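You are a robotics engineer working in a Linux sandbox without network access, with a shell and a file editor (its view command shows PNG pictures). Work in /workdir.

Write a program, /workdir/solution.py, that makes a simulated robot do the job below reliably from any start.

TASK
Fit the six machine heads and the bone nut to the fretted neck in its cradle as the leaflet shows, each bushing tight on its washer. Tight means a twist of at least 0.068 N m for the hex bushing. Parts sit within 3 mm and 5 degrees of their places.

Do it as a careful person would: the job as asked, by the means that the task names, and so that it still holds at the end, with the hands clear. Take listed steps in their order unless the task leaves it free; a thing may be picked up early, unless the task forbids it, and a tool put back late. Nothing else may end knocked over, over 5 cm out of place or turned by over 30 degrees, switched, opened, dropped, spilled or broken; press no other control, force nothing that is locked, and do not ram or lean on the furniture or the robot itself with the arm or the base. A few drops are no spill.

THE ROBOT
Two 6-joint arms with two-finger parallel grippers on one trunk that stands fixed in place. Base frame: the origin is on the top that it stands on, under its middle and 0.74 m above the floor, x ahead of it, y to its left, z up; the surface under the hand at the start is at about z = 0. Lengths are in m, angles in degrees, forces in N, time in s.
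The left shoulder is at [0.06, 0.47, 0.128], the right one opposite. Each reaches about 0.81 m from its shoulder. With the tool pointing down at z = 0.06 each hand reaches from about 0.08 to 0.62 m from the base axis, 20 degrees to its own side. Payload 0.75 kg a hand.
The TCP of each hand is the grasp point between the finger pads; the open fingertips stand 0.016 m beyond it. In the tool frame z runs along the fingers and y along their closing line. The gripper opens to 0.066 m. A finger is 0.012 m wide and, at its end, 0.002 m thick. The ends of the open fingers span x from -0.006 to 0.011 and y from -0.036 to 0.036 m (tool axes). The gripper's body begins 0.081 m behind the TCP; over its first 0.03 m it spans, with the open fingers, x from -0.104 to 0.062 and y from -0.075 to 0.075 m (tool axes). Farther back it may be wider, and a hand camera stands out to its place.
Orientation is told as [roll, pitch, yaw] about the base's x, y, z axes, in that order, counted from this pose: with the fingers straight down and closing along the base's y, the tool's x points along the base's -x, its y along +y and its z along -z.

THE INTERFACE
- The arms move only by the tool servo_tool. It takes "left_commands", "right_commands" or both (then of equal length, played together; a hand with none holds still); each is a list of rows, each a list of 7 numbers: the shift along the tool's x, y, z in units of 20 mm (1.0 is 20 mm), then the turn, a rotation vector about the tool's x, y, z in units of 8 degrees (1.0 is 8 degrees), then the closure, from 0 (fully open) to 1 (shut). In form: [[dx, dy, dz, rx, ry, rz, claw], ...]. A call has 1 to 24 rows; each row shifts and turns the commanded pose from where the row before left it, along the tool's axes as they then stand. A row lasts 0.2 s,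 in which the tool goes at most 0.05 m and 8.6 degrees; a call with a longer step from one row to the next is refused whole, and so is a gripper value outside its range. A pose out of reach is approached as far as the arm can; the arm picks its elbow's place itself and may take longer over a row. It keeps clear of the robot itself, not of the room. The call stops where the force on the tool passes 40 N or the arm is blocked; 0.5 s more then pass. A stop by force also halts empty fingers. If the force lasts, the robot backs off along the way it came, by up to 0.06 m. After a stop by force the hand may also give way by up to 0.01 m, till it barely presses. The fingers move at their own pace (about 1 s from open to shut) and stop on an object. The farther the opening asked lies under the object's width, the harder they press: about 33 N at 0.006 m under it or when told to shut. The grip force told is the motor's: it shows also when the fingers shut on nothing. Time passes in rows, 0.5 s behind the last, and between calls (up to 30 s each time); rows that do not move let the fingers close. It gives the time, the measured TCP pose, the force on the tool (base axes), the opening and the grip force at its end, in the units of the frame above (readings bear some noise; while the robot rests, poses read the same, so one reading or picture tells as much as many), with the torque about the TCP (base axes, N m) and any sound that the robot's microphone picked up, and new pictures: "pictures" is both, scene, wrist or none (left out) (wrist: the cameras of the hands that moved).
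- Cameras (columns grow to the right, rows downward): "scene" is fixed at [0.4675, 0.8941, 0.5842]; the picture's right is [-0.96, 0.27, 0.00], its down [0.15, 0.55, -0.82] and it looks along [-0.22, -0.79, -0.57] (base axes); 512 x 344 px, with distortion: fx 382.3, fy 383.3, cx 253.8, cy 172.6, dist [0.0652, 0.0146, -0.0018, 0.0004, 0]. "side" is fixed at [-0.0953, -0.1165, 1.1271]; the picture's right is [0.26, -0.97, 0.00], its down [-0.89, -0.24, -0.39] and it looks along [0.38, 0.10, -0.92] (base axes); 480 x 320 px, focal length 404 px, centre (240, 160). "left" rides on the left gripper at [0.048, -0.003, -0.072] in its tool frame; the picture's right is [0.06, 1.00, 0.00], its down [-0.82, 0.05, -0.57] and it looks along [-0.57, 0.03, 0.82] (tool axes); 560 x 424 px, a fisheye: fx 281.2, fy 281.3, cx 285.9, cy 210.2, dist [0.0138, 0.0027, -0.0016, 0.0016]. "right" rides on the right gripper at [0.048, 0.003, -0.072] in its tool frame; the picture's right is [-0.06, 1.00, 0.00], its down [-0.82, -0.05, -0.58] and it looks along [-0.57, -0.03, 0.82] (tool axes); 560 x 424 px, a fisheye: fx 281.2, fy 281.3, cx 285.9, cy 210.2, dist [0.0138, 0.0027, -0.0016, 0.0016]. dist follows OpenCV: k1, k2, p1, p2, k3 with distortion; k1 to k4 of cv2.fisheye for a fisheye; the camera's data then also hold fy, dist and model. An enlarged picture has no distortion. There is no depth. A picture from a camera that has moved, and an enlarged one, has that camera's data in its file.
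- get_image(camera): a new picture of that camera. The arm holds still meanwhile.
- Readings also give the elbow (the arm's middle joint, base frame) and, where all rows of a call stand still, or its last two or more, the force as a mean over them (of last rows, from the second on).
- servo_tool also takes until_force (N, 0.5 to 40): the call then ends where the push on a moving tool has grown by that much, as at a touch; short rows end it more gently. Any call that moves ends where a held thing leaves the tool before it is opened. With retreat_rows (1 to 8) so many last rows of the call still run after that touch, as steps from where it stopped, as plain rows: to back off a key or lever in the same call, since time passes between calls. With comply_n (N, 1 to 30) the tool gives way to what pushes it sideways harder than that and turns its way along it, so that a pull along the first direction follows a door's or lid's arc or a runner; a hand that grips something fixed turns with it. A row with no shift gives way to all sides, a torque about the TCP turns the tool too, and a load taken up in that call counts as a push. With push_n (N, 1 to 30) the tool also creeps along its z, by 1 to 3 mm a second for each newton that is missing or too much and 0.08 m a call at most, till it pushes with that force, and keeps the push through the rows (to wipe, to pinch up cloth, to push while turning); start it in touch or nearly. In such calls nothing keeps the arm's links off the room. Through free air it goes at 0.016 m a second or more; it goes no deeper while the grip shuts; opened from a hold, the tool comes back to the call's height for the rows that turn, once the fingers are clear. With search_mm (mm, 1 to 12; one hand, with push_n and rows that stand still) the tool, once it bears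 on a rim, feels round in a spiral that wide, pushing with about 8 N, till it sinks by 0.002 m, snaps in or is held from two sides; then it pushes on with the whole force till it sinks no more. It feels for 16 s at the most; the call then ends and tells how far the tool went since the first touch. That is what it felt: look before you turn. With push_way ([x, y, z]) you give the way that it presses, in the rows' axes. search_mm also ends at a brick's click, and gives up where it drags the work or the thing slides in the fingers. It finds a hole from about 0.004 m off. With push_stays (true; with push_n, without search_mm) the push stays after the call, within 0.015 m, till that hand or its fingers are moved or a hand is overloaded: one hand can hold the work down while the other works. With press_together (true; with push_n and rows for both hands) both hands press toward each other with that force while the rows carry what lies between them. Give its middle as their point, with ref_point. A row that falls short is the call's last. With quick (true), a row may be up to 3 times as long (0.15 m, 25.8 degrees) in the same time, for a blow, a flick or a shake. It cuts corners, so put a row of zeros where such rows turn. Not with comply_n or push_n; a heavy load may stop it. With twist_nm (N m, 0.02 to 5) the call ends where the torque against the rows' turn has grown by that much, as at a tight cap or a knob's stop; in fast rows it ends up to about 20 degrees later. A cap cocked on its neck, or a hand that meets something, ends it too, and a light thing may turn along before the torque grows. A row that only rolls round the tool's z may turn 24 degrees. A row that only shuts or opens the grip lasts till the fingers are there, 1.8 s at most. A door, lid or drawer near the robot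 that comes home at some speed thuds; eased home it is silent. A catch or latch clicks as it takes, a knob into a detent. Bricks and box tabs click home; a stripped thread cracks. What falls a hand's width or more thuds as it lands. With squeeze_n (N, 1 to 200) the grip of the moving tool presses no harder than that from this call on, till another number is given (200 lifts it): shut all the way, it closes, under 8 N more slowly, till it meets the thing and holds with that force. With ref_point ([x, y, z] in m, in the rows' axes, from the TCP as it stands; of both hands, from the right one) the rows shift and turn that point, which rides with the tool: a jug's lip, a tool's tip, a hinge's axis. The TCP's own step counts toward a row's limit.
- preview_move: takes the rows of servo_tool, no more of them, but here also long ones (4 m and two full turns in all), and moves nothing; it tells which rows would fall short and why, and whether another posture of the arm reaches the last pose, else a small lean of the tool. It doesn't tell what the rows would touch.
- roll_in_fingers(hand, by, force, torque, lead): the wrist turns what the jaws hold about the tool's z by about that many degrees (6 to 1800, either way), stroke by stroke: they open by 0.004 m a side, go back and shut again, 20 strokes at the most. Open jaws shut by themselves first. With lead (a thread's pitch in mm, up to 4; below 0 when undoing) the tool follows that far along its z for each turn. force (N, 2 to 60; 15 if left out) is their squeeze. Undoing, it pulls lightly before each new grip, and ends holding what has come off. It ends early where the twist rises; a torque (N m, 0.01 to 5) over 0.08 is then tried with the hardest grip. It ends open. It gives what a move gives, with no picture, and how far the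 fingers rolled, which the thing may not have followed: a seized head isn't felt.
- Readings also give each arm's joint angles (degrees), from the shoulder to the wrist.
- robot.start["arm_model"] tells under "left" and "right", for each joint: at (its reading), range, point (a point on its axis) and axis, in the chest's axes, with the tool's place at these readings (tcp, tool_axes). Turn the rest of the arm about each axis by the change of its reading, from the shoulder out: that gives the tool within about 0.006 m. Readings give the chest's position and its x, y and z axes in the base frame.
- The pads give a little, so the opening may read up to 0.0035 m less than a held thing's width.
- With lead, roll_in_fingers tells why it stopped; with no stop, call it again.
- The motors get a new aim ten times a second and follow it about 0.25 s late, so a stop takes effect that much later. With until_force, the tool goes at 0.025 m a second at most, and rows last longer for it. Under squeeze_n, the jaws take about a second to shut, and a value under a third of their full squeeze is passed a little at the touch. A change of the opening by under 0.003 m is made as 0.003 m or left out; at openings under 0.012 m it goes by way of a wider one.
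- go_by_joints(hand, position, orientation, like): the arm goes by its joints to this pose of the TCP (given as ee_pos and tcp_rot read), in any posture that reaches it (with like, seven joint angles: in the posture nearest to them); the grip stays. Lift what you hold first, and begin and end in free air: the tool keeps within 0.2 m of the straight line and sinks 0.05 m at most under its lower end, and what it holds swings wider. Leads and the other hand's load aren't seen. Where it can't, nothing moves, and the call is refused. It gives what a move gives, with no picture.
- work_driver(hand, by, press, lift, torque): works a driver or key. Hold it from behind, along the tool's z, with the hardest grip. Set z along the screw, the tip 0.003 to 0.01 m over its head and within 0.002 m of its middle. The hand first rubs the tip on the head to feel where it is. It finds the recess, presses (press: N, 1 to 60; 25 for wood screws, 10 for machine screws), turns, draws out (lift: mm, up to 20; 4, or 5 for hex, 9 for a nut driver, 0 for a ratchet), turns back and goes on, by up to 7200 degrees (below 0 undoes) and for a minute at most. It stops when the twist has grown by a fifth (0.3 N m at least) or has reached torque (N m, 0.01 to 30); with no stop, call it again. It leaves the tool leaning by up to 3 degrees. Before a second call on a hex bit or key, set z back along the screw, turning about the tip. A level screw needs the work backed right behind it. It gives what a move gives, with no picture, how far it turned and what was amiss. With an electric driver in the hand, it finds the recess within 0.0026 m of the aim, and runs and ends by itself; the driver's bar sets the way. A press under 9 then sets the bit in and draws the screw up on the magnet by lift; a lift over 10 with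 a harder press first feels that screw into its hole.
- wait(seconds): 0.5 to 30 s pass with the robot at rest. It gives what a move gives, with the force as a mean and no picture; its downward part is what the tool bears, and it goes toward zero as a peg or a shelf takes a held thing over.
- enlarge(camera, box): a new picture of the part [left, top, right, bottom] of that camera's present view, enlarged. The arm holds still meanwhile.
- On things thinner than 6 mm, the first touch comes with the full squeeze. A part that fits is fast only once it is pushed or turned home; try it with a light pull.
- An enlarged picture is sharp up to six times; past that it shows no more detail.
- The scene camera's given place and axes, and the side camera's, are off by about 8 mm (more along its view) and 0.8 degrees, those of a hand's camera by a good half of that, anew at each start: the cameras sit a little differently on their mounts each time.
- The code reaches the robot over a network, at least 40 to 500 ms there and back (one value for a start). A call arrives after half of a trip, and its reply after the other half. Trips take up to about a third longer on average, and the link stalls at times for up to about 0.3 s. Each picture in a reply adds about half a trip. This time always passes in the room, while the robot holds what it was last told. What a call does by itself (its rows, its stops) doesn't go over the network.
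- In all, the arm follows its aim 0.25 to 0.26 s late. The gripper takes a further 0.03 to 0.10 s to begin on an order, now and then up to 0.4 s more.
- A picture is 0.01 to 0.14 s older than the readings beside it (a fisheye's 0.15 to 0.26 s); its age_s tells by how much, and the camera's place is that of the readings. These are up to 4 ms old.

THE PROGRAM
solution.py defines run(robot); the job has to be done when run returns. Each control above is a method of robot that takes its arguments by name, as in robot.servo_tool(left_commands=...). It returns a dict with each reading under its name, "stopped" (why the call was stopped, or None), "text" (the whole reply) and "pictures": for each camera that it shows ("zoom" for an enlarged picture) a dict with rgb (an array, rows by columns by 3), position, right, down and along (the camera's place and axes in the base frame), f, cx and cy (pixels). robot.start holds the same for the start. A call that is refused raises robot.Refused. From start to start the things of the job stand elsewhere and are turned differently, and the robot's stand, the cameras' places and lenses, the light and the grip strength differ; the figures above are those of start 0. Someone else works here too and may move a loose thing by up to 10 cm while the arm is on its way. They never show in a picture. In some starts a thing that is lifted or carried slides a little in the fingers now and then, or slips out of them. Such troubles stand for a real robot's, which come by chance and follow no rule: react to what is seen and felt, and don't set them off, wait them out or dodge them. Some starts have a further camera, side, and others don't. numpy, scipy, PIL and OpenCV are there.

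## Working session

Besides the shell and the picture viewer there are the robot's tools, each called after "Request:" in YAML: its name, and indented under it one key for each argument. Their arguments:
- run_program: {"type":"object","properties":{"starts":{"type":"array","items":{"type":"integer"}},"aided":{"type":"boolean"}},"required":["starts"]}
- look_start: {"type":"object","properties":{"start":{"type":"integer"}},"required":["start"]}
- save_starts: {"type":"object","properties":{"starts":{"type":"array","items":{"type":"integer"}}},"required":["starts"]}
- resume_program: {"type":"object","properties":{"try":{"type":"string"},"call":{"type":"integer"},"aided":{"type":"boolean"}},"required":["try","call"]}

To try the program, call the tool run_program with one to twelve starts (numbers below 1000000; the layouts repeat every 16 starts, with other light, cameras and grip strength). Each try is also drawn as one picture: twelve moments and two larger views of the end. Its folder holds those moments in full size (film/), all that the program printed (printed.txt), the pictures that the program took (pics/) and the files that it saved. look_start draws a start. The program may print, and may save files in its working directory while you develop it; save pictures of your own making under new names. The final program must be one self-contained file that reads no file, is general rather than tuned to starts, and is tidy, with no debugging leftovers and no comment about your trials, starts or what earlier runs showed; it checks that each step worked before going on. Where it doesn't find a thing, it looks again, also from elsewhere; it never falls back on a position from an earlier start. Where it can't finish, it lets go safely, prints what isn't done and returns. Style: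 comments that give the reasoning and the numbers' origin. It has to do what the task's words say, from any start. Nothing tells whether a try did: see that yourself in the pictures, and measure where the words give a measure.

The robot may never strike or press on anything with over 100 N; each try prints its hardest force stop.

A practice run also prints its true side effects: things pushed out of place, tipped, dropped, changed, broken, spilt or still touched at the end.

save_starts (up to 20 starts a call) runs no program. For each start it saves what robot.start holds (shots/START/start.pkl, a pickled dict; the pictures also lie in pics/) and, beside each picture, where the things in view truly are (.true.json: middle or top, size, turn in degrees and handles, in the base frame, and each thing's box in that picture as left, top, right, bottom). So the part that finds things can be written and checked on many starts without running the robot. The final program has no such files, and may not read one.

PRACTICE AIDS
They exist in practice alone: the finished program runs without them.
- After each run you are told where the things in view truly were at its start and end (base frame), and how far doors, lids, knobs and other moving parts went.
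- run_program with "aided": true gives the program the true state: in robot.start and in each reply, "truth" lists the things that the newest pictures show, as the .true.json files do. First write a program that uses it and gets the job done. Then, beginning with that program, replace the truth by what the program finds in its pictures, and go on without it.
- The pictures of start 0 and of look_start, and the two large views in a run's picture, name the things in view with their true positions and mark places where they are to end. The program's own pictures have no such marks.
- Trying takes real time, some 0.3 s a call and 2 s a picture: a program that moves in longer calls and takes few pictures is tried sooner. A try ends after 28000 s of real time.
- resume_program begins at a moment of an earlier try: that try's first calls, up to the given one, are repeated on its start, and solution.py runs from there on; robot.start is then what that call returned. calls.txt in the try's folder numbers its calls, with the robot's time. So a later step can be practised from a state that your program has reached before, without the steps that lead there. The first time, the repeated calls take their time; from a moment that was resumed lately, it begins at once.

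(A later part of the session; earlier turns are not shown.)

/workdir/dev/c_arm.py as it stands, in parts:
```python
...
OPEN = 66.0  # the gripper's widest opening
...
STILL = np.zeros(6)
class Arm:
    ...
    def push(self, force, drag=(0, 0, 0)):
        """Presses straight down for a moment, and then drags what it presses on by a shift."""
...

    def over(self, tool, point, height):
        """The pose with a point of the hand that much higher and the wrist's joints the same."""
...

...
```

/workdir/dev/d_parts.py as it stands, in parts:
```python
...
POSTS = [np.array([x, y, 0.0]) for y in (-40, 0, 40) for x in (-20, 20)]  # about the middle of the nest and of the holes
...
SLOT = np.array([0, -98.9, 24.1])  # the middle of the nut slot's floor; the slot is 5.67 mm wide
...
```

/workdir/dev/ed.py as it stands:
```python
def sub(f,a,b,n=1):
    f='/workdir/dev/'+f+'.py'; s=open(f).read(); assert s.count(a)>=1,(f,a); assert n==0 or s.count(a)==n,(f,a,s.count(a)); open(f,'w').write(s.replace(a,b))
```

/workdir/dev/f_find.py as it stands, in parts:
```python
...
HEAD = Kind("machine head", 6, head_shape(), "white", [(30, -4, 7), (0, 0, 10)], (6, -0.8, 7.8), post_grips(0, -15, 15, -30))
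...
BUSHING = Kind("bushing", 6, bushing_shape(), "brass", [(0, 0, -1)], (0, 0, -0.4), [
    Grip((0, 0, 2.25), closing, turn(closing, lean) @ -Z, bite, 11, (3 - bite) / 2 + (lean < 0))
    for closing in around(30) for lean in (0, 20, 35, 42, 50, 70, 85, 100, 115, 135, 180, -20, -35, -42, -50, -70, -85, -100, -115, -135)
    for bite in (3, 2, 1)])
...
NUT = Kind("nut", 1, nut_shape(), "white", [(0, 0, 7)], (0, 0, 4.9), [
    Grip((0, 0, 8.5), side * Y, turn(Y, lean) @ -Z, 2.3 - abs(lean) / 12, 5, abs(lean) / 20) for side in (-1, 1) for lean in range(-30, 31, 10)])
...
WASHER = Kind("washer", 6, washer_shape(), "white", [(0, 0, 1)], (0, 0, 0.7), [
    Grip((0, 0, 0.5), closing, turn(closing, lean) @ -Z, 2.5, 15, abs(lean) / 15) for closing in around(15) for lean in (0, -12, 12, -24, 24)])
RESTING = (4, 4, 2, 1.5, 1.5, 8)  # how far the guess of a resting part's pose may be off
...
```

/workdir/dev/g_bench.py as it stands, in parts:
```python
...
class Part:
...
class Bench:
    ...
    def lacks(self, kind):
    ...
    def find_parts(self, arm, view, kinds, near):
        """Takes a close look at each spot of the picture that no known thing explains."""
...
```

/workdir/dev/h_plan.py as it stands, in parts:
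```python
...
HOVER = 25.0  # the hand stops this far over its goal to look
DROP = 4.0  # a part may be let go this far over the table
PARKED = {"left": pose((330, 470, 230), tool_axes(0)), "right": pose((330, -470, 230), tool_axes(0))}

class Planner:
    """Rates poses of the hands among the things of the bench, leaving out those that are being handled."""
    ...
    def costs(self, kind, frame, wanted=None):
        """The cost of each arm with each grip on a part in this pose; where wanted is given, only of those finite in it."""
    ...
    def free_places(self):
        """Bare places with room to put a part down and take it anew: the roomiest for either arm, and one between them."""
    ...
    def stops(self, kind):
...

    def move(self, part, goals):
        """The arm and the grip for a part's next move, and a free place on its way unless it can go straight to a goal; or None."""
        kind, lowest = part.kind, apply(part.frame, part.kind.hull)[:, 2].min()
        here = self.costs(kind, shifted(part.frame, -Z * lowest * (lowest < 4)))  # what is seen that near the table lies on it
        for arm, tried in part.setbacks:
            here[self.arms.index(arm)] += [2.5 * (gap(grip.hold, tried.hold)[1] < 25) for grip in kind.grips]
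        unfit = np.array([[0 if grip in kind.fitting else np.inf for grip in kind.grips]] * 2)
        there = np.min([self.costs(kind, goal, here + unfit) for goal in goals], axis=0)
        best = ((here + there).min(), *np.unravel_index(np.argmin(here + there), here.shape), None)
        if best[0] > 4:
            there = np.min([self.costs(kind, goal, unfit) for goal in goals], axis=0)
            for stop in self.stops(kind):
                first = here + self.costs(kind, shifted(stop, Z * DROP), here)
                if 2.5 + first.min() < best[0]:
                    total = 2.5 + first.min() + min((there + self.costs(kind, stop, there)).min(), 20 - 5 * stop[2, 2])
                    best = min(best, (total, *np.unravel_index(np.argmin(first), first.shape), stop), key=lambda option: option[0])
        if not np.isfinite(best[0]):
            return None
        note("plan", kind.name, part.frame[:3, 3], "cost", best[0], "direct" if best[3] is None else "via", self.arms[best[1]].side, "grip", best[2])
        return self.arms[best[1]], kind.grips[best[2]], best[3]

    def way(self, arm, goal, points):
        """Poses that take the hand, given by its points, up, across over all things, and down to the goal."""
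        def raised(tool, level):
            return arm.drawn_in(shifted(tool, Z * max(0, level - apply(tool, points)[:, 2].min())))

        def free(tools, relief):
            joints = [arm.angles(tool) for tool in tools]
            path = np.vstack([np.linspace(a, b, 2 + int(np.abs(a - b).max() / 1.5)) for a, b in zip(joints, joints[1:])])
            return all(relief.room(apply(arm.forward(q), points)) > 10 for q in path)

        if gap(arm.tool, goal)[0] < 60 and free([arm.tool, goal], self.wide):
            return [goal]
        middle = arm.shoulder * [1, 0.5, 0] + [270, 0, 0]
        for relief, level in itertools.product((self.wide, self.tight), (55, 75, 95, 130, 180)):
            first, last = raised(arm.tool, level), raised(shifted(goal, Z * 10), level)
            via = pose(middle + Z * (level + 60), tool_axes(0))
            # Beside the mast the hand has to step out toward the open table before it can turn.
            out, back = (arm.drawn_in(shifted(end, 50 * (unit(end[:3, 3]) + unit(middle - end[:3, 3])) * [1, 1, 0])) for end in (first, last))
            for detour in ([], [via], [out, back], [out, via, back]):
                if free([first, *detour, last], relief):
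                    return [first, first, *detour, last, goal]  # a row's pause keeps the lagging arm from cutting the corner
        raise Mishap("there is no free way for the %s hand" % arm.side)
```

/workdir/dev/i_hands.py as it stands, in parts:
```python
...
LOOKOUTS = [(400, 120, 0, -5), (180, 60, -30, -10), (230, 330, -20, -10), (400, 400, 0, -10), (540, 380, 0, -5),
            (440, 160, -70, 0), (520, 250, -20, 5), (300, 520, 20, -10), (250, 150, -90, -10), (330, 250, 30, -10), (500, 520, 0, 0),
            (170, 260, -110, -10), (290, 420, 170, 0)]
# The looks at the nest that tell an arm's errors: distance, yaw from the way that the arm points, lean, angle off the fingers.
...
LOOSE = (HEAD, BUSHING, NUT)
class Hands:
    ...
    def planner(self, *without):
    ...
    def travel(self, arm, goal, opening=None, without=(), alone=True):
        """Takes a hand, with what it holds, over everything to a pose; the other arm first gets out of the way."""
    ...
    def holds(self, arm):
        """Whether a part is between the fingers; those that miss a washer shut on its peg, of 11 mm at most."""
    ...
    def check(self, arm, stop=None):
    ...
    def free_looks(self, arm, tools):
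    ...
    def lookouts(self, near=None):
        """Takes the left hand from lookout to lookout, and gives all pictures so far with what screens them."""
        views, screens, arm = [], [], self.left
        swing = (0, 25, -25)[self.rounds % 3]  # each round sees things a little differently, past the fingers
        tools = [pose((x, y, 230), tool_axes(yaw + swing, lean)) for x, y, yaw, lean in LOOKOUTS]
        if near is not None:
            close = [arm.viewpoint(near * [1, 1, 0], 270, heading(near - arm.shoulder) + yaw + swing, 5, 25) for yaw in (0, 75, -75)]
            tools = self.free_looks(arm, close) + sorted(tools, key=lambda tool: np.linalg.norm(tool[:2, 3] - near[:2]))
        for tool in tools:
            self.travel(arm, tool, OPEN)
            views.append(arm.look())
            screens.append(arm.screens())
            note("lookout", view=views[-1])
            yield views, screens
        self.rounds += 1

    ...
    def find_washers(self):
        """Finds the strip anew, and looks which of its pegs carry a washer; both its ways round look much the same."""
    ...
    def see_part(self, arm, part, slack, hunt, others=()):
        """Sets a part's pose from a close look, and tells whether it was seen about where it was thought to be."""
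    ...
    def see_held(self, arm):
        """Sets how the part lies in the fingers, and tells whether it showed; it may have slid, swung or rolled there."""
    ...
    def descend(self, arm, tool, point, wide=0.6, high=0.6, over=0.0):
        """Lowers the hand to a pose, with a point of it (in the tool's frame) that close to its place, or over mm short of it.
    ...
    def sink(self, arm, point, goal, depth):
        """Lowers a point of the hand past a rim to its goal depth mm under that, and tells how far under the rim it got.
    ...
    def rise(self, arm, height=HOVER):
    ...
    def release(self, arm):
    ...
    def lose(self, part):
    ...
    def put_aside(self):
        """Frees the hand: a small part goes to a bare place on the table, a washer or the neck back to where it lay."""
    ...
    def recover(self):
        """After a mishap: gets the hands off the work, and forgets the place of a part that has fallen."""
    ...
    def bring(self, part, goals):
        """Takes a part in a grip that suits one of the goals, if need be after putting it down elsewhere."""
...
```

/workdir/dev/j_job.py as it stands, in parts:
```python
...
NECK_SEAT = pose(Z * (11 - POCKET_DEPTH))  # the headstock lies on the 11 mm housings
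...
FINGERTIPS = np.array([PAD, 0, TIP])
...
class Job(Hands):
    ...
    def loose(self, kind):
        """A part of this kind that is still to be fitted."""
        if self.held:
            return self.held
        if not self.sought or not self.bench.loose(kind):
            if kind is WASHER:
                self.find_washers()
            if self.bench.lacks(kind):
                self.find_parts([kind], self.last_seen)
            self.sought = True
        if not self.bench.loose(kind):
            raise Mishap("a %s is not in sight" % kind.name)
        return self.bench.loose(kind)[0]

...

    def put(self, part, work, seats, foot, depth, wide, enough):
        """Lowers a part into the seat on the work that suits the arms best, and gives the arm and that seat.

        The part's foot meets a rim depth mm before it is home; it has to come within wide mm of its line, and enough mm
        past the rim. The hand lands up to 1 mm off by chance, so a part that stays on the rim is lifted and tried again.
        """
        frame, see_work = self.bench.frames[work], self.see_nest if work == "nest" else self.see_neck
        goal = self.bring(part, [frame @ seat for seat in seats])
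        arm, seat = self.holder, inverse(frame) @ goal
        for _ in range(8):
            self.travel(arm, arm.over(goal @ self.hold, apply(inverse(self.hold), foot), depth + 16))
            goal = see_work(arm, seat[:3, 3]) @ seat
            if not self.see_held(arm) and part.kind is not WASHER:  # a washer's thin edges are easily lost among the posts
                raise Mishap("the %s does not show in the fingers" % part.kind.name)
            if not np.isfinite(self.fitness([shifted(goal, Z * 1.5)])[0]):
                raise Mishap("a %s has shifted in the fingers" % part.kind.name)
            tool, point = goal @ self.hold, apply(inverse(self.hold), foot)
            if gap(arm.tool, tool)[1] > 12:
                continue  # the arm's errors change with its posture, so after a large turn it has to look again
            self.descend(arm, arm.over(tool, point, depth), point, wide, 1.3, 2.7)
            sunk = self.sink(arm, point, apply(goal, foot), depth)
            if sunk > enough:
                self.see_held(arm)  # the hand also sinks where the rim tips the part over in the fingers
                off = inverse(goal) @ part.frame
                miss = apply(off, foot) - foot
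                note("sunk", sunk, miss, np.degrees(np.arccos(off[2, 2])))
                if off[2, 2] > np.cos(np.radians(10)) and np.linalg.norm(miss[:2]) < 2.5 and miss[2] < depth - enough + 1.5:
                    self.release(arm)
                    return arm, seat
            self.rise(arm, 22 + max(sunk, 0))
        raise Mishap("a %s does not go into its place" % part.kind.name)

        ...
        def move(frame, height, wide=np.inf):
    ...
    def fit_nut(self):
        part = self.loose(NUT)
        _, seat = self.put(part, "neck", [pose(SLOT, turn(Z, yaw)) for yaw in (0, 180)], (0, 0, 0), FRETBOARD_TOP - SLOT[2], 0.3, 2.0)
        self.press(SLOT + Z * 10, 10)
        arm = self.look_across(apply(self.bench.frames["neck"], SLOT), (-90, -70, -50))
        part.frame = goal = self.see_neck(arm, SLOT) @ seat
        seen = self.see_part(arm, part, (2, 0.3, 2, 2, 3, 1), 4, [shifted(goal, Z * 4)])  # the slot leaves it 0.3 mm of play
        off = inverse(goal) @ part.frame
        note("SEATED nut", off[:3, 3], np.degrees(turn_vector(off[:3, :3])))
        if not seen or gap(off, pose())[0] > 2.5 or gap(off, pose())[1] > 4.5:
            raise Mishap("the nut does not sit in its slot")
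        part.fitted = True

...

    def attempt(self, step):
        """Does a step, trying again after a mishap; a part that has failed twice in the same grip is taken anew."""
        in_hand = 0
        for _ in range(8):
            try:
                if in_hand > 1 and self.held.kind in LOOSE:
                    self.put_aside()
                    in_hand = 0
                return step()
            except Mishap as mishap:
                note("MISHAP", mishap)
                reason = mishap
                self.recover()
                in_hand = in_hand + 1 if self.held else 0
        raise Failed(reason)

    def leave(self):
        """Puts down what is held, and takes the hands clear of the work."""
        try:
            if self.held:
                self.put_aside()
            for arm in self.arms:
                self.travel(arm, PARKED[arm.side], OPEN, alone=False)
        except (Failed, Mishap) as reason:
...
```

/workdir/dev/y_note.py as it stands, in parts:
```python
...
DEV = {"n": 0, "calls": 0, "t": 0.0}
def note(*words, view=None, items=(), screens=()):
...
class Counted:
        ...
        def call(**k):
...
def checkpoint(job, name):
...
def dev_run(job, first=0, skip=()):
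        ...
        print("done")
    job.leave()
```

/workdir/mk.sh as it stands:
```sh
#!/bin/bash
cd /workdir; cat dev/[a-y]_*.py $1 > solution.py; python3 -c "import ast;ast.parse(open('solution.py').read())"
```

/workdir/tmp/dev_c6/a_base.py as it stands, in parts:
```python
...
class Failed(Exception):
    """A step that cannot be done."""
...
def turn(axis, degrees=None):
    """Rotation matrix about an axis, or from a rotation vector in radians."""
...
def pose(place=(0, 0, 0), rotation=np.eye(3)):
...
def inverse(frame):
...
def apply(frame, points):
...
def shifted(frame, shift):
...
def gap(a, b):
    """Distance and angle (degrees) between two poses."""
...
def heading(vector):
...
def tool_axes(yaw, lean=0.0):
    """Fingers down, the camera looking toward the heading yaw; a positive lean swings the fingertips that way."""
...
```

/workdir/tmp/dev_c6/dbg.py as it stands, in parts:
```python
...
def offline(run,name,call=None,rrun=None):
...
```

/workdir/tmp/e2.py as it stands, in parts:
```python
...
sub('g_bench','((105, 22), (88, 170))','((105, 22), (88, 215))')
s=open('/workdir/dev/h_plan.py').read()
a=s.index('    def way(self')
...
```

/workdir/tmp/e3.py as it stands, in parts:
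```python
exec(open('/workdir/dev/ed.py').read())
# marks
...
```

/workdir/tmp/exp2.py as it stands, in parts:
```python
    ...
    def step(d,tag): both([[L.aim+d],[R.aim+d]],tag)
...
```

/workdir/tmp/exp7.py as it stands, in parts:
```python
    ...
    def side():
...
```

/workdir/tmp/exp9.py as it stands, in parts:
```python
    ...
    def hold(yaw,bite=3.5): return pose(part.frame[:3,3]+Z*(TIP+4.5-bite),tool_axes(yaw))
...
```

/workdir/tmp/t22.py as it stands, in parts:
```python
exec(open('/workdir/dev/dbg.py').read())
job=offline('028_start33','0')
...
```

```bash
cd /workdir && cat > tmp/e4.py <<'E'
exec(open('/workdir/dev/ed.py').read())
sub('j_job','''        if not self.sought or not self.bench.loose(kind):
''','''        if self.bench.lacks(kind) and not (self.sought and self.bench.loose(kind)):
''')
sub('i_hands','''            tools = self.free_looks(arm, close) + sorted(tools, key=lambda tool: np.linalg.norm(tool[:2, 3] - near[:2]))
        for tool in tools:
''','''            tools = close + sorted(tools, key=lambda tool: np.linalg.norm(tool[:2, 3] - near[:2]))
        for tool in self.free_looks(arm, tools):
''')
sub('i_hands','(290, 420, 170, 0)','(290, 420, 145, 0)')
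sub('j_job','''    def put(self, part, work, seats, foot, depth, wide, enough):''','''    def put(self, part, work, seats, foot, depth, wide, enough, across=(0, 0, 0)):''')
sub('j_job','''        past the rim. The hand lands up to 1 mm off by chance, so a part that stays on the rim is lifted and tried again.
''','''        past the rim. The hand lands up to 1 mm off by chance, so a part that stays on the rim is lifted and tried again.
        A slot is too narrow for that: a pressing hand drifts outward, so it lands short and is drawn across the slot.
''')
sub('j_job','''        arm, seat = self.holder, inverse(frame) @ goal
        for _ in range(8):
''','''        arm, seat, outward = self.holder, inverse(frame) @ goal, frame[:3, :3] @ across
        outward *= np.sign(outward @ (goal[:3, 3] - arm.shoulder))
        for _ in range(5):
''')
sub('j_job','''            tool, point = goal @ self.hold, apply(inverse(self.hold), foot)
''','''            tool, point = shifted(goal, -0.9 * outward) @ self.hold, apply(inverse(self.hold), foot)
''')
sub('j_job','''            sunk = self.sink(arm, point, apply(goal, foot), depth)
''','''            sunk = self.sink(arm, point, apply(tool, point), depth)
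            if sunk <= enough and outward.any():
                self.check(arm, arm.push(6, 4 * outward))
                sunk = depth - (apply(arm.tool, point) - apply(tool, point))[2]
                note("drawn", sunk, apply(arm.tool, point) - apply(goal, foot), arm.force)
''')
sub('j_job','miss[2] < depth - enough + 1.5:','miss[2] < depth - enough + 1:')
sub('j_job','FRETBOARD_TOP - SLOT[2], 0.3, 2.0)','FRETBOARD_TOP - SLOT[2], 0.5, 1.5, Y)')
s=open('/workdir/dev/j_job.py').read()
a=s.index('    def attempt(self')
s=s[:a]+'''    def attempt(self, step):
        """Does a step, trying again after a mishap; a part that has failed twice in the same grip is taken anew."""
        in_hand = 0
        for _ in range(10):
            try:
                if in_hand > 1 and self.held.kind in LOOSE:
                    self.put_aside()
                    in_hand = 0
                return step()
            except Mishap as mishap:
                note("MISHAP", mishap)
                reason = mishap
                self.recover()
                in_hand = in_hand + 1 if self.held else 0
        raise Failed(reason)

    def leave(self):
        """Puts down what is held, and takes the hands clear of the work."""
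        if self.held:
            self.put_aside()
        for arm in self.arms:
            self.travel(arm, PARKED[arm.side], OPEN, alone=False)
'''
open('/workdir/dev/j_job.py','w').write(s)
sub('y_note','''    job.leave()''','''    job.attempt(job.leave)''')
E
python3 tmp/e4.py
cat > tmp/t23.py <<'E'
exec(open('/workdir/dev/dbg.py').read())
def chain(job,p,G):
    out=[]
    for _ in range(4):
        m=job.planner(p).move(p,G)
        if m is None: return ' '.join(out)+' NONE'
        arm,grip,stop=m; out.append(arm.side[0]+str(p.kind.grips.index(grip)))
        if stop is None: return ' '.join(out)
        p.frame=stop
    return ' '.join(out)+' LOOP'
for run in sys.argv[1:]:
    job=offline(run,'0'); note=lambda *a,**k: None
    fr=job.bench.frames
    if run=='028_start40': job.bench.parts.append(Part(HEAD,pose((170.7,544.9,0),turn(Z,-90))))
    tools=[pose((x, y, 230), tool_axes(yaw+s, lean)) for s in (0,25,-25) for x, y, yaw, lean in LOOKOUTS]
    ok=job.free_looks(job.left,tools); drop=[k for k,t in enumerate(tools) if not any(t is o for o in ok)]
    t0=time.time(); out=[]
    for p,post in zip([p for p in job.bench.parts if p.kind is HEAD],POSTS):
        g=fr['nest']@pose(post-Z*5.,turn(Z,0 if post[0]>0 else 180)); at=p.frame[:2,3].round(); c=chain(job,p,[g]); out.append(c+(str(at) if ' ' in c else '')); p.frame=g
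    fr['neck']=fr['nest']@NECK_SEAT; out.append('||')
    for p,post in zip([p for p in job.bench.parts if p.kind is WASHER],POSTS):
        G=[fr['neck']@pose(post+Z*18.5,turn(Z,a)) for a in range(0,360,30)]; c=chain(job,p,G); out.append(c); p.frame=shifted(G[0],-Z*4.5)
    out.append('||')
    for p,post in zip([p for p in job.bench.parts if p.kind is BUSHING],POSTS):
        G=[fr['neck']@pose(post+Z*27,turn(Z,a)) for a in range(0,360,15)]; at=p.frame[:2,3].round()
        c=chain(job,p,G); out.append(c+(str(at) if ' ' in c else '')); p.frame=shifted(G[0],-Z*11.5)
    for p in job.bench.parts:
        if p.kind is NUT:
          f0=p.frame
          for rest in NUT.rests: p.frame=pose(f0[:3,3]*[1,1,0],turn(Z,heading(f0[:3,0])-heading(rest[:3,0])))@rest; out.append('|| '+chain(job,p,[fr['neck']@pose(SLOT,turn(Z,y)) for y in (0,180)]))
    print(run,'dropped',drop,', '.join(out),'%.0fs'%(time.time()-t0),flush=True)
E
(python3 tmp/t23.py 028_start32 028_start33 028_start37 028_start39 028_start40 027_start19 > tmp/o1.txt 2>&1 & python3 tmp/t23.py 028_start41 028_start42 028_start43 028_start44 028_start45 > tmp/o2.txt 2>&1; wait); cat tmp/o1.txt tmp/o2.txt; ls runs/026_start*/cp_*.pkl | head
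```

```text
028_start32 dropped [25] l38, l44, l22, l2, l20, l0, ||, l25, l25, l25, l25, l25, l25, ||, l613, l625 l613[642. 220.], l613, l615 l613[550. 235.], l613, l614, || l51 l1, || l68 l12, || l155 l17 l1 16s
028_start33 dropped [25] l20, l44, l94, l90, l24, l34, ||, l115, l115, l115, l115, l115, l115, ||, l613, l613, r613, l613, l613, l621 l613[313. 428.], || l14 l14 l14 l14 LOOP, || l4, || l155 l18 l11 9s
028_start37 dropped [25] l48, l44, l28, l12, l20, l0, ||, l65, l10, l115, l10, l65, l65, ||, l613, l614, l789 l613[707. 181.], l626 l613[595. 167.], l613, r608, || l27 l14 l14 l14 LOOP, || l11, || l131 l155 l17 l1 14s
028_start39 dropped [25] l44, l42, l48, l0, l28, l4, ||, l25, l20, l20, l20, l20, l30, ||, l613, l625 l613[238. 448.], l625 l613[110. 312.], l615 l613[187.  32.], l775 l613[660. 137.], l613, || l28 l18 l12, || l12, || l125 l155 l18 l12 19s
028_start40 dropped [25] l20, l8, l2, l2, l36, l204 l48[171. 545.], ||, l45, l55, l55, l110, l110, l40, ||, l281, l613, l608, l613, l613, l283, || r17 l4, || l1, || l158 l155 l41 l18 LOOP 8s
027_start19 dropped [25] l28, l0, l36, l29, l42, l16, ||, l0, l0, l0, l5, l50, l0, ||, l1008 l614[684. 383.], l614, l621 l611[225. 274.], l283, l283, l283, || l17 l12, || l12, || l155 l18 l12 12s
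028_start41 dropped [25] l20, l0, l20, l2, l32, l36, ||, l35, l50, l50, l60, l55, l55, ||, r621 l613[502. -63.], l615 l613[559. 238.], l613, l993 l613[140.  16.], l749 l613[688. 272.], l283, || l14 l14 l14 l14 LOOP, || l12, || l144 l144 l144 l144 LOOP 19s
028_start42 dropped [25] l44, l152 l6[673. 236.], l48, l40, l50, l32, ||, l95, l10, l25, l70, l25, l15, ||, l613, l613, l291 l613[498.  41.], l608, l283, l613, || l28 l51 l10, || l10, || l125 l155 l51 l10 9s
028_start43 dropped [25] l20, l8, l48, l0, l48, l8, ||, l5, l45, l50, l0, l10, l0, ||, l885 l613[509. -41.], l613, l613, l1023 l613[661. 162.], l613, l613, || r21 l60 l28 l17 LOOP, || r3, || r125 l158 l155 l17 LOOP 12s
028_start44 dropped [25] l27, l66, l42, l12, l32, l28, ||, l0, l0, l5, l0, l0, l0, ||, l968 l614[606. 183.], l284, l284, l614, l614, l615 l614[329. 189.], || l34 l17 l1, || l8, || l138 l145 l155 l17 LOOP 12s
028_start45 dropped [25] l16, l34, l16, l2, l48, l28, ||, l10, l10, l10, l10, l110, l40, ||, l625 l613[682. 314.], l285 l613[274. 180.], l621 l613[540. 188.], l613, l613, l613, || l27 l14 l14 l14 LOOP, || l12, || l131 l155 l17 l12 16s
runs/026_start14/cp_heads.pkl
runs/026_start14/cp_neck.pkl
runs/026_start14/cp_survey.pkl
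runs/026_start14/cp_washers.pkl
runs/026_start15/cp_heads.pkl
runs/026_start15/cp_survey.pkl
runs/026_start2/cp_bushings.pkl
runs/026_start2/cp_heads.pkl
runs/026_start2/cp_neck.pkl
runs/026_start2/cp_survey.pkl
```

```bash
cd /workdir && cat > tmp/t24.py <<'E'
exec(open('/workdir/dev/dbg.py').read())
job=offline('028_start33','0'); fr=job.bench.frames; fr['neck']=fr['nest']@NECK_SEAT
p=[p for p in job.bench.parts if p.kind is NUT][0]; job.bench.parts=[p]
print([r[2,:3].round(1) for r in NUT.rests], len(NUT.grips))
pl=job.planner(p); print(pl.free_places())
for yaw in range(0,360,30):
    f=pose(pl.free_places()[0],turn(Z,yaw))@NUT.rests[0]
    here=pl.costs(NUT,f)
    best=min(((here+pl.costs(NUT,shifted(s,Z*DROP),here)).min(),k) for k,s in enumerate(pl.stops(NUT)) if s[2,2]>0.9)
    print(yaw,[(k,round(c,1)) for k,c in enumerate(here[0]) if np.isfinite(c) and 14<=k<27 or 40<=k<53 and np.isfinite(c)],best)
E
python3 tmp/t24.py | sed 's/np.float64//g' | cut -c1-330
```

```text
[array([0., 1., 0.]), array([0., 0., 1.]), array([-0.,  0., -1.])] 170
[array([330., 330.,   0.]), array([250., 216.,   0.]), array([ 156., -100.,    0.])]
0 [(14, (1.3)), (15, (1.2)), (16, (1.2)), (17, (1.3)), (18, (1.4)), (21, (1.9)), (22, (2.2)), (23, (2.3)), (24, (2.4)), (25, (2.4)), (26, (2.6)), (40, (1.4)), (41, (2.0)), (42, (2.2)), (43, (2.3)), (44, (2.4)), (47, (1.2)), (48, (1.6)), (49, (1.9)), (50, (2.1)), (51, (2.2)), (52, (2.4))] ((2.7), 58)
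30 [(14, (1.3)), (15, (1.2)), (16, (1.2)), (17, (1.3)), (21, (3.2)), (22, (4.0)), (23, (4.1)), (24, (4.3)), (40, (1.9)), (41, (3.3)), (42, (4.0)), (43, (4.1)), (44, (4.4)), (47, (2.6)), (48, (2.9)), (49, (3.0)), (50, (3.1)), (51, (3.2)), (52, (3.4))] ((2.7827785274521344), 58)
60 [(14, (1.3)), (15, (1.2)), (16, (1.2)), (21, (4.0))] ((inf), 12)
90 [(14, (1.3)), (15, (1.2)), (16, (1.2)), (21, (3.4)), (22, (4.3)), (23, (4.5)), (40, (2.0)), (41, (3.6)), (42, (4.4)), (43, (4.6)), (47, (2.5)), (48, (2.8)), (49, (2.9)), (50, (3.0)), (51, (3.1))] ((4.4449829382361195), 18)
120 [(14, (1.3)), (15, (1.2)), (16, (1.2)), (17, (1.3)), (18, (1.4)), (21, (2.1)), (22, (2.3)), (23, (2.5)), (24, (2.6)), (25, (2.6)), (26, (3.2)), (40, (1.4)), (41, (2.2)), (42, (2.3)), (43, (2.5)), (44, (2.6)), (47, (1.2)), (48, (1.5)), (49, (1.7)), (50, (1.9)), (51, (2.0))] ((2.7), 58)
150 [(14, (1.4)), (15, (1.4)), (16, (1.4)), (17, (1.3)), (18, (1.4)), (21, (1.5)), (22, (1.6)), (23, (1.6)), (24, (1.6)), (25, (1.8)), (26, (2.0)), (40, (1.4)), (41, (1.5)), (42, (1.6)), (43, (1.6)), (44, (1.5)), (47, (1.4)), (48, (1.4)), (49, (1.4)), (50, (1.4)), (51, (1.4)), (52, (1.6))] ((2.7), 58)
180 [(14, (1.5)), (15, (2.0)), (16, (2.2)), (17, (2.3)), (18, (2.4)), (21, (1.2)), (22, (1.5)), (23, (1.9)), (24, (2.1)), (25, (2.2)), (26, (2.4)), (40, (1.4)), (41, (1.2)), (42, (1.2)), (43, (1.3)), (44, (1.4)), (47, (2.0)), (48, (2.2)), (49, (2.3)), (50, (2.4)), (51, (2.4)), (52, (2.6))] ((3.7361195517213863), 58)
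210 [(14, (1.9)), (15, (3.4)), (16, (4.1)), (17, (4.1)), (21, (2.5)), (22, (2.9)), (23, (3.0)), (24, (3.1)), (25, (3.2)), (26, (3.3)), (40, (1.4)), (41, (1.2)), (42, (1.2)), (43, (1.3)), (47, (3.3)), (48, (4.0)), (49, (4.1)), (50, (4.2))] ((5.565497636133826), 58)
240 [(40, (1.4)), (41, (1.2)), (42, (1.2)), (43, (2.3)), (47, (4.2))] ((inf), 12)
270 [(14, (2.0)), (15, (3.7)), (16, (4.5)), (21, (2.5)), (22, (2.7)), (23, (2.9)), (24, (3.0)), (25, (3.1)), (40, (1.4)), (41, (1.2)), (42, (1.2)), (43, (1.3)), (47, (3.5)), (48, (4.4)), (49, (4.5))] ((inf), 12)
300 [(14, (1.5)), (15, (2.2)), (16, (2.4)), (17, (2.5)), (18, (2.6)), (21, (1.2)), (22, (1.4)), (23, (1.7)), (24, (1.9)), (25, (2.0)), (26, (2.2)), (40, (1.4)), (41, (1.2)), (42, (1.2)), (43, (1.3)), (44, (1.4)), (47, (2.1)), (48, (2.3)), (49, (2.5)), (50, (2.6)), (51, (2.7)), (52, (3.2))] ((3.928132064003516), 58)
330 [(14, (1.4)), (15, (1.5)), (16, (1.5)), (17, (1.5)), (18, (1.5)), (21, (1.5)), (22, (1.4)), (23, (1.4)), (24, (1.4)), (25, (1.4)), (26, (1.6)), (40, (1.4)), (41, (1.4)), (42, (1.4)), (43, (1.4)), (44, (1.4)), (47, (1.5)), (48, (1.5)), (49, (1.5)), (50, (1.5)), (51, (1.7)), (52, (2.0))] ((2.8284519797172325), 58)
```

```bash
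cd /workdir && cat > tmp/e5.py <<'E'
exec(open('/workdir/dev/ed.py').read())
s=open('/workdir/dev/h_plan.py').read()
a=s.index('    def move(self'); b=s.index('    def way(self')
s=s[:a]+'''    def move(self, part, goals):
        """The arm and the grip for a part's next move, and a free place on its way unless it can go straight to a goal; or None."""
        kind, lowest = part.kind, apply(part.frame, part.kind.hull)[:, 2].min()
        here = self.costs(kind, shifted(part.frame, -Z * lowest * (lowest < 4)))  # what is seen that near the table lies on it
        for arm, tried in part.setbacks:
            here[self.arms.index(arm)] += [DETOUR * (gap(grip.hold, tried.hold)[1] < 25) for grip in kind.grips]
        unfit = np.array([[0 if grip in kind.fitting else np.inf for grip in kind.grips]] * 2)
        totals, stops = [here + np.min([self.costs(kind, goal, here + unfit) for goal in goals], axis=0)], [None]
        if totals[0].min() > 4 and kind is not WASHER:
            stops += self.stops(kind)
            down = np.array([self.costs(kind, shifted(stop, Z * DROP)) for stop in stops[1:]])
            up = np.array([self.costs(kind, stop, wanted) for stop, wanted in zip(stops[1:], down)])
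            onward = np.min([self.costs(kind, goal, unfit) for goal in goals], axis=0)  # for a part in each arm and grip
            for _ in range(3):  # a part that has fallen over may need that many stops
                by_stop = down + DETOUR + (up + onward).min((1, 2), keepdims=True)
                onward = np.minimum(onward, by_stop.min(0))
            totals += list(here + by_stop)
        if not np.isfinite(np.min(totals)):
            return None
        stop, arm, grip = np.unravel_index(np.argmin(totals), np.shape(totals))
        note("plan", kind.name, part.frame[:3, 3], "cost", np.min(totals), "via" if stop else "direct", self.arms[arm].side, "grip", grip)
        return self.arms[arm], kind.grips[grip], stops[stop]

'''+s[b:]
open('/workdir/dev/h_plan.py','w').write(s)
sub('h_plan','''PARKED = ''','''DETOUR = 2.5  # the cost of putting a part down to take it anew; a pose at the end of a joint's range costs 2
PARKED = ''')
E
python3 tmp/e5.py; sed -i 's/for _ in range(4):/for _ in range(5):/' tmp/t23.py
(python3 tmp/t23.py 028_start32 028_start33 028_start37 028_start39 028_start40 027_start19 > tmp/o1.txt 2>&1 & python3 tmp/t23.py 028_start41 028_start42 028_start43 028_start44 028_start45 > tmp/o2.txt 2>&1; wait); cat tmp/o1.txt tmp/o2.txt | sed 's/||[^|]*||/||/'
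```

```text
028_start32 dropped [25] l38, l44, l22, l2, l20, l0, ||, l613, l625 l613[642. 220.], l613, l615 l613[550. 235.], l613, l614, || l51 l1, || l68 l12, || l155 l17 l1 61s
028_start33 dropped [25] l20, l44, l94, l90, l24, l34, ||, l613, l613, r613, l613, l613, l621 l613[313. 428.], || l14 l18 l11, || l4, || l155 l18 l11 29s
028_start37 dropped [25] l48, l44, l28, l12, l20, l0, ||, l613, l614, l789 l613[707. 181.], l626 l613[595. 167.], l613, r608, || l53 l17 l1, || l11, || l131 l155 l17 l1 62s
028_start39 dropped [25] l44, l42, l48, l0, l28, l4, ||, l613, l625 l613[238. 448.], l625 l613[110. 312.], l615 l613[187.  32.], l775 l613[660. 137.], l613, || l28 l18 l12, || l12, || l132 l155 l18 l12 81s
028_start40 dropped [25] l20, l8, l2, l2, l36, l204 l48[171. 545.], ||, l281, l613, l608, l613, l613, l283, || r17 l4, || l1, || l158 l155 l54 l18 l10 35s
027_start19 dropped [25] l28, l0, l36, l29, l42, l16, ||, l1008 l614[684. 383.], l614, l621 l611[225. 274.], l283, l283, l283, || l17 l12, || l12, || l155 l18 l12 43s
028_start41 dropped [25] l20, l0, l20, l2, l32, l36, ||, r621 l613[502. -63.], l615 l613[559. 238.], l613, l993 l613[140.  16.], l749 l613[688. 272.], l283, || l53 l18 l1, || l12, || l157 l155 l18 l1 79s
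028_start42 dropped [25] l44, l152 l6[673. 236.], l48, l40, l50, l32, ||, l613, l613, l291 l613[498.  41.], l608, l283, l613, || l28 l18 l3, || l10, || l132 l155 l51 l10 34s
028_start43 dropped [25] l20, l8, l48, l0, l48, l8, ||, l885 l613[509. -41.], l613, l613, l1023 l613[661. 162.], l613, l613, || r21 l17 l1, || r3, || r128 l155 l17 l1 48s
028_start44 dropped [25] l27, l66, l42, l12, l32, l28, ||, l968 l614[606. 183.], l284, l284, l614, l614, l615 l614[329. 189.], || l34 l17 l1, || l8, || l138 l155 l18 l1 48s
028_start45 dropped [25] l16, l34, l16, l2, l48, l28, ||, l625 l613[682. 314.], l285 l613[274. 180.], l621 l613[540. 188.], l613, l613, l613, || l53 l17 l12, || l12, || l157 l155 l17 l12 62s
```

```bash
cd /workdir
cat > tmp/exp.py <<'E'


def run(robot):
    job = Job(Counted(robot))
    DEV["arms"] = job.arms
    job.attempt(job.survey)
    checkpoint(job, "0")
    arm = job.left
    place = job.planner().free_places()[0]
    part = job.loose(WASHER)
    job.attempt(lambda: job.bring(job.loose(WASHER), [pose(place + Z * 30, turn(Z, yaw)) for yaw in range(0, 360, 30)]))
    part = job.held
    job.travel(arm, pose(place + Z * 70, arm.tool[:3, :3]))
    job.release(arm)
    job.lose(part)
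    job.find_washers()
    note("WASHERS", len(job.bench.loose(WASHER)))
    job.find_parts([WASHER], job.last_seen)
    checkpoint(job, "1")
    part = job.loose(WASHER)
    note("FOUND", part.frame[:3, 3], part.frame[2, 2])
    if part.frame[2, 3] > 8:
        return
    for force, lean in ((3, 0), (6, 0), (1.5, 0), (10, 0), (3, 12), (6, 12), (3, 0), (6, 0)):
        try:
            middle = apply(part.frame, Z * 0.75) * [1, 1, 0]
            tool = pose(middle + Z * 1.5, tool_axes(heading(middle - arm.shoulder), lean)) @ pose(-FINGERTIPS)
            job.travel(arm, arm.over(tool, FINGERTIPS, HOVER), 23, [part])
            job.see_part(arm, part, RESTING, 8)
            middle = apply(part.frame, Z * 0.75)
            tool = pose(middle + Z * 1.5, tool[:3, :3]) @ pose(-FINGERTIPS)
            job.descend(arm, tool, FINGERTIPS)
            arm.push(force)
            z1 = apply(arm.tool, FINGERTIPS) - middle
            arm.claw = 1.0
            stop = arm.call([STILL] * 7, push_n=force, push_way=(-arm.tool[2, :3]).tolist())
            note("PINCH", force, lean, z1, apply(arm.tool, FINGERTIPS) - middle, arm.opening, arm.force, stop)
            job.held, job.holder, job.grip, job.hold = part, arm, WASHER.grips[0], inverse(part.frame) @ arm.tool
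            if job.holds(arm):
                job.rise(arm, 40)
                job.see_held(arm)
                job.travel(arm, shifted(arm.tool, [0, -100, 0]))
                job.travel(arm, shifted(arm.tool, [0, 100, 0]))
                job.see_held(arm)
                note("CARRIED", arm.opening, job.hold[:3, 3])
                job.descend(arm, shifted(tool, Z * 3), FINGERTIPS, 2, 1)
            job.release(arm)
        except Mishap as mishap:
            note("MISHAP", mishap)
            job.held = job.holder = None
            job.recover()
E
./mk.sh tmp/exp.py
```

```text
(no output)
```

Request:
run_program:
  starts: [33,40,43,44]

```text
start 33: the program ran to its end; ended at 351 s after 192 calls; force stops 0; side effects: none; picture: runs/031_start33/film.png
truly, at the start (base frame, m): fretted maple neck middle [0.403, -0.222, 0.014], turned -90.0 degrees; slotted bone nut middle [0.125, 0.094, 0.005], turned -167.0 degrees; machine head middle [0.142, 0.223, 0.02], turned 67.0 degrees; dished washer middle [0.457, 0.355, 0.018], turned -90.0 degrees; machine head middle [0.489, 0.092, 0.02], turned 51.0 degrees; dished washer middle [0.457, 0.321, 0.018], turned -90.0 degrees; machine head middle [0.363, 0.271, 0.02], turned 170.0 degrees; dished washer middle [0.457, 0.287, 0.018], turned -90.0 degrees; machine head middle [0.588, 0.198, 0.02], turned 140.0 degrees; dished washer middle [0.457, 0.253, 0.018], turned -90.0 degrees; machine head middle [0.222, 0.335, 0.02], turned -15.0 degrees; dished washer middle [0.457, 0.219, 0.018], turned -90.0 degrees; machine head middle [0.59, 0.334, 0.02], turned -104.0 degrees; dished washer middle [0.457, 0.185, 0.018], turned -90.0 degrees; hex bushing middle [0.369, 0.421, 0.005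], turned -93.0 degrees; hex bushing middle [0.338, 0.36, 0.005], turned 23.0 degrees
truly, at the end (base frame, m): fretted maple neck middle [0.403, -0.222, 0.014], turned -90.0 degrees; machine head middle [0.142, 0.223, 0.02], turned 67.0 degrees; dished washer middle [0.457, 0.355, 0.018], turned -90.0 degrees; machine head middle [0.489, 0.092, 0.02], turned 51.0 degrees; dished washer middle [0.457, 0.321, 0.018], turned -90.0 degrees; machine head middle [0.363, 0.271, 0.02], turned 170.0 degrees; dished washer middle [0.457, 0.287, 0.018], turned -90.0 degrees; machine head middle [0.588, 0.198, 0.02], turned 140.0 degrees; dished washer middle [0.457, 0.253, 0.018], turned -90.0 degrees; machine head middle [0.222, 0.335, 0.02], turned -15.0 degrees; dished washer middle [0.457, 0.219, 0.018], turned -90.0 degrees; machine head middle [0.59, 0.334, 0.02], turned -104.0 degrees; dished washer middle [0.291, 0.307, 0.001], turned -83.0 degrees; hex bushing middle [0.369, 0.421, 0.005], turned -93.0 degrees; hex bushing middle [0.338, 0.36, 0.005], turned 23.0 degrees; hex bushing middle [0.478, 0.045, 0.005], turned 35.0 degrees

start 40: the program ran to its end; ended at 375 s after 227 calls; force stops 0; side effects: none; picture: runs/031_start40/film.png
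truly, at the start (base frame, m): fretted maple neck middle [0.41, -0.144, 0.014], turned -91.0 degrees; slotted bone nut middle [0.506, 0.047, 0.005], turned -102.0 degrees; machine head middle [0.374, 0.557, 0.02], turned 63.0 degrees; dished washer middle [0.457, 0.455, 0.018], turned -90.0 degrees; machine head middle [0.32, 0.285, 0.02], turned 98.0 degrees; dished washer middle [0.457, 0.421, 0.018], turned -90.0 degrees; machine head middle [0.451, 0.568, 0.02], turned -84.0 degrees; dished washer middle [0.457, 0.387, 0.018], turned -90.0 degrees; machine head middle [0.323, 0.391, 0.02], turned -13.0 degrees; dished washer middle [0.457, 0.353, 0.018], turned -90.0 degrees; machine head middle [0.174, 0.527, 0.02], turned -179.0 degrees; dished washer middle [0.457, 0.319, 0.018], turned -90.0 degrees; machine head middle [0.242, 0.292, 0.02], turned -15.0 degrees; hex bushing middle [0.573, 0.386, 0.005], turned -92.0 degrees; hex bushing middle [0.554, 0.526, 0.005], turned 46.0 degrees; hex bushing middle [0.487, 0.208, 0.005], turned 12.0 degrees
truly, at the end (base frame, m): fretted maple neck middle [0.41, -0.144, 0.014], turned -91.0 degrees; slotted bone nut middle [0.506, 0.047, 0.005], turned -102.0 degrees; machine head middle [0.374, 0.557, 0.02], turned 63.0 degrees; dished washer middle [0.457, 0.455, 0.018], turned -90.0 degrees; machine head middle [0.32, 0.285, 0.02], turned 98.0 degrees; dished washer middle [0.457, 0.421, 0.018], turned -90.0 degrees; machine head middle [0.451, 0.568, 0.02], turned -84.0 degrees; machine head middle [0.323, 0.391, 0.02], turned -13.0 degrees; machine head middle [0.174, 0.527, 0.02], turned -179.0 degrees; machine head middle [0.242, 0.292, 0.02], turned -15.0 degrees; dished washer middle [0.375, 0.335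, 0.001], turned -88.0 degrees; hex bushing middle [0.573, 0.386, 0.005], turned -92.0 degrees; hex bushing middle [0.554, 0.526, 0.005], turned 46.0 degrees; hex bushing middle [0.487, 0.208, 0.005], turned 12.0 degrees; hex bushing middle [0.215, 0.355, 0.005], turned -112.0 degrees; hex bushing middle [0.408, 0.23, 0.005], turned 115.0 degrees

start 43: the program ran to its end; ended at 345 s after 198 calls; force stops 0; side effects: none; picture: runs/031_start43/film.png
truly, at the start (base frame, m): fretted maple neck middle [0.424, -0.229, 0.014], turned -91.0 degrees; slotted bone nut middle [0.492, -0.109, 0.005], turned -160.0 degrees; machine head middle [0.293, 0.189, 0.02], turned -93.0 degrees; dished washer middle [0.426, 0.312, 0.018], turned -82.0 degrees; machine head middle [0.58, 0.422, 0.02], turned 153.0 degrees; dished washer middle [0.431, 0.278, 0.018], turned -82.0 degrees; machine head middle [0.139, 0.13, 0.02], turned 143.0 degrees; dished washer middle [0.436, 0.245, 0.018], turned -82.0 degrees; machine head middle [0.296, 0.297, 0.02], turned 72.0 degrees; dished washer middle [0.441, 0.211, 0.018], turned -82.0 degrees; machine head middle [0.352, 0.363, 0.02], turned 42.0 degrees; dished washer middle [0.446, 0.177, 0.018], turned -82.0 degrees; machine head middle [0.116, 0.253, 0.02], turned -116.0 degrees; hex bushing middle [0.5, 0.085, 0.005], turned 30.0 degrees; hex bushing middle [0.375, 0.422, 0.005], turned 130.0 degrees; hex bushing middle [0.506, -0.038, 0.005], turned 108.0 degrees
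truly, at the end (base frame, m): fretted maple neck middle [0.424, -0.229, 0.014], turned -91.0 degrees; slotted bone nut middle [0.492, -0.109, 0.005], turned -160.0 degrees; machine head middle [0.293, 0.189, 0.02], turned -93.0 degrees; machine head middle [0.58, 0.422, 0.02], turned 153.0 degrees; machine head middle [0.139, 0.13, 0.02], turned 143.0 degrees; machine head middle [0.296, 0.297, 0.02], turned 72.0 degrees; dished washer middle [0.441, 0.211, 0.018], turned -82.0 degrees; machine head middle [0.352, 0.363, 0.02], turned 42.0 degrees; dished washer middle [0.446, 0.178, 0.018], turned -82.0 degrees; machine head middle [0.116, 0.253, 0.02], turned -116.0 degrees; dished washer middle [0.256, 0.39, 0.001], turned -104.0 degrees; hex bushing middle [0.5, 0.085, 0.005], turned 30.0 degrees; hex bushing middle [0.375, 0.422, 0.005], turned 130.0 degrees; hex bushing middle [0.506, -0.038, 0.005], turned 108.0 degrees; hex bushing middle [0.556, 0.35, 0.005], turned -110.0 degrees; hex bushing middle [0.544, 0.153, 0.005], turned 21.0 degrees

start 44: the program ran to its end; ended at 409 s after 233 calls; force stops 1, the hardest at 40 N; side effects: none; picture: runs/031_start44/film.png
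truly, at the start (base frame, m): fretted maple neck middle [0.414, -0.2, 0.014], turned -90.0 degrees; slotted bone nut middle [0.648, 0.346, 0.005], turned 70.0 degrees; machine head middle [0.169, 0.092, 0.02], turned 68.0 degrees; dished washer middle [0.457, 0.355, 0.018], turned -90.0 degrees; machine head middle [0.344, 0.314, 0.02], turned -3.0 degrees; dished washer middle [0.457, 0.321, 0.018], turned -90.0 degrees; machine head middle [0.125, 0.353, 0.02], turned 57.0 degrees; dished washer middle [0.457, 0.287, 0.018], turned -90.0 degrees; machine head middle [0.692, 0.249, 0.02], turned -84.0 degrees; dished washer middle [0.457, 0.253, 0.018], turned -90.0 degrees; machine head middle [0.172, 0.177, 0.02], turned -138.0 degrees; dished washer middle [0.457, 0.219, 0.018], turned -90.0 degrees; machine head middle [0.24, 0.264, 0.02], turned 170.0 degrees; dished washer middle [0.457, 0.185, 0.018], turned -90.0 degrees; hex bushing middle [0.347, 0.419, 0.005], turned 166.0 degrees; hex bushing middle [0.384, 0.26, 0.005], turned -50.0 degrees
truly, at the end (base frame, m): fretted maple neck middle [0.414, -0.2, 0.014], turned -90.0 degrees; slotted bone nut middle [0.648, 0.346, 0.005], turned 70.0 degrees; machine head middle [0.169, 0.092, 0.02], turned 68.0 degrees; dished washer middle [0.457, 0.356, 0.018], turned -90.0 degrees; machine head middle [0.344, 0.314, 0.02], turned -3.0 degrees; dished washer middle [0.457, 0.322, 0.018], turned -90.0 degrees; machine head middle [0.125, 0.353, 0.02], turned 57.0 degrees; dished washer middle [0.457, 0.288, 0.018], turned -90.0 degrees; machine head middle [0.692, 0.249, 0.02], turned -84.0 degrees; machine head middle [0.172, 0.177, 0.02], turned -138.0 degrees; dished washer middle [0.457, 0.22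, 0.018], turned -90.0 degrees; machine head middle [0.24, 0.264, 0.02], turned 170.0 degrees; dished washer middle [0.232, 0.193, 0.001], turned -8.0 degrees; hex bushing middle [0.347, 0.419, 0.005], turned 166.0 degrees; hex bushing middle [0.384, 0.26, 0.005], turned -50.0 degrees; hex bushing middle [0.329, 0.192, 0.005], turned 77.0 degrees
```

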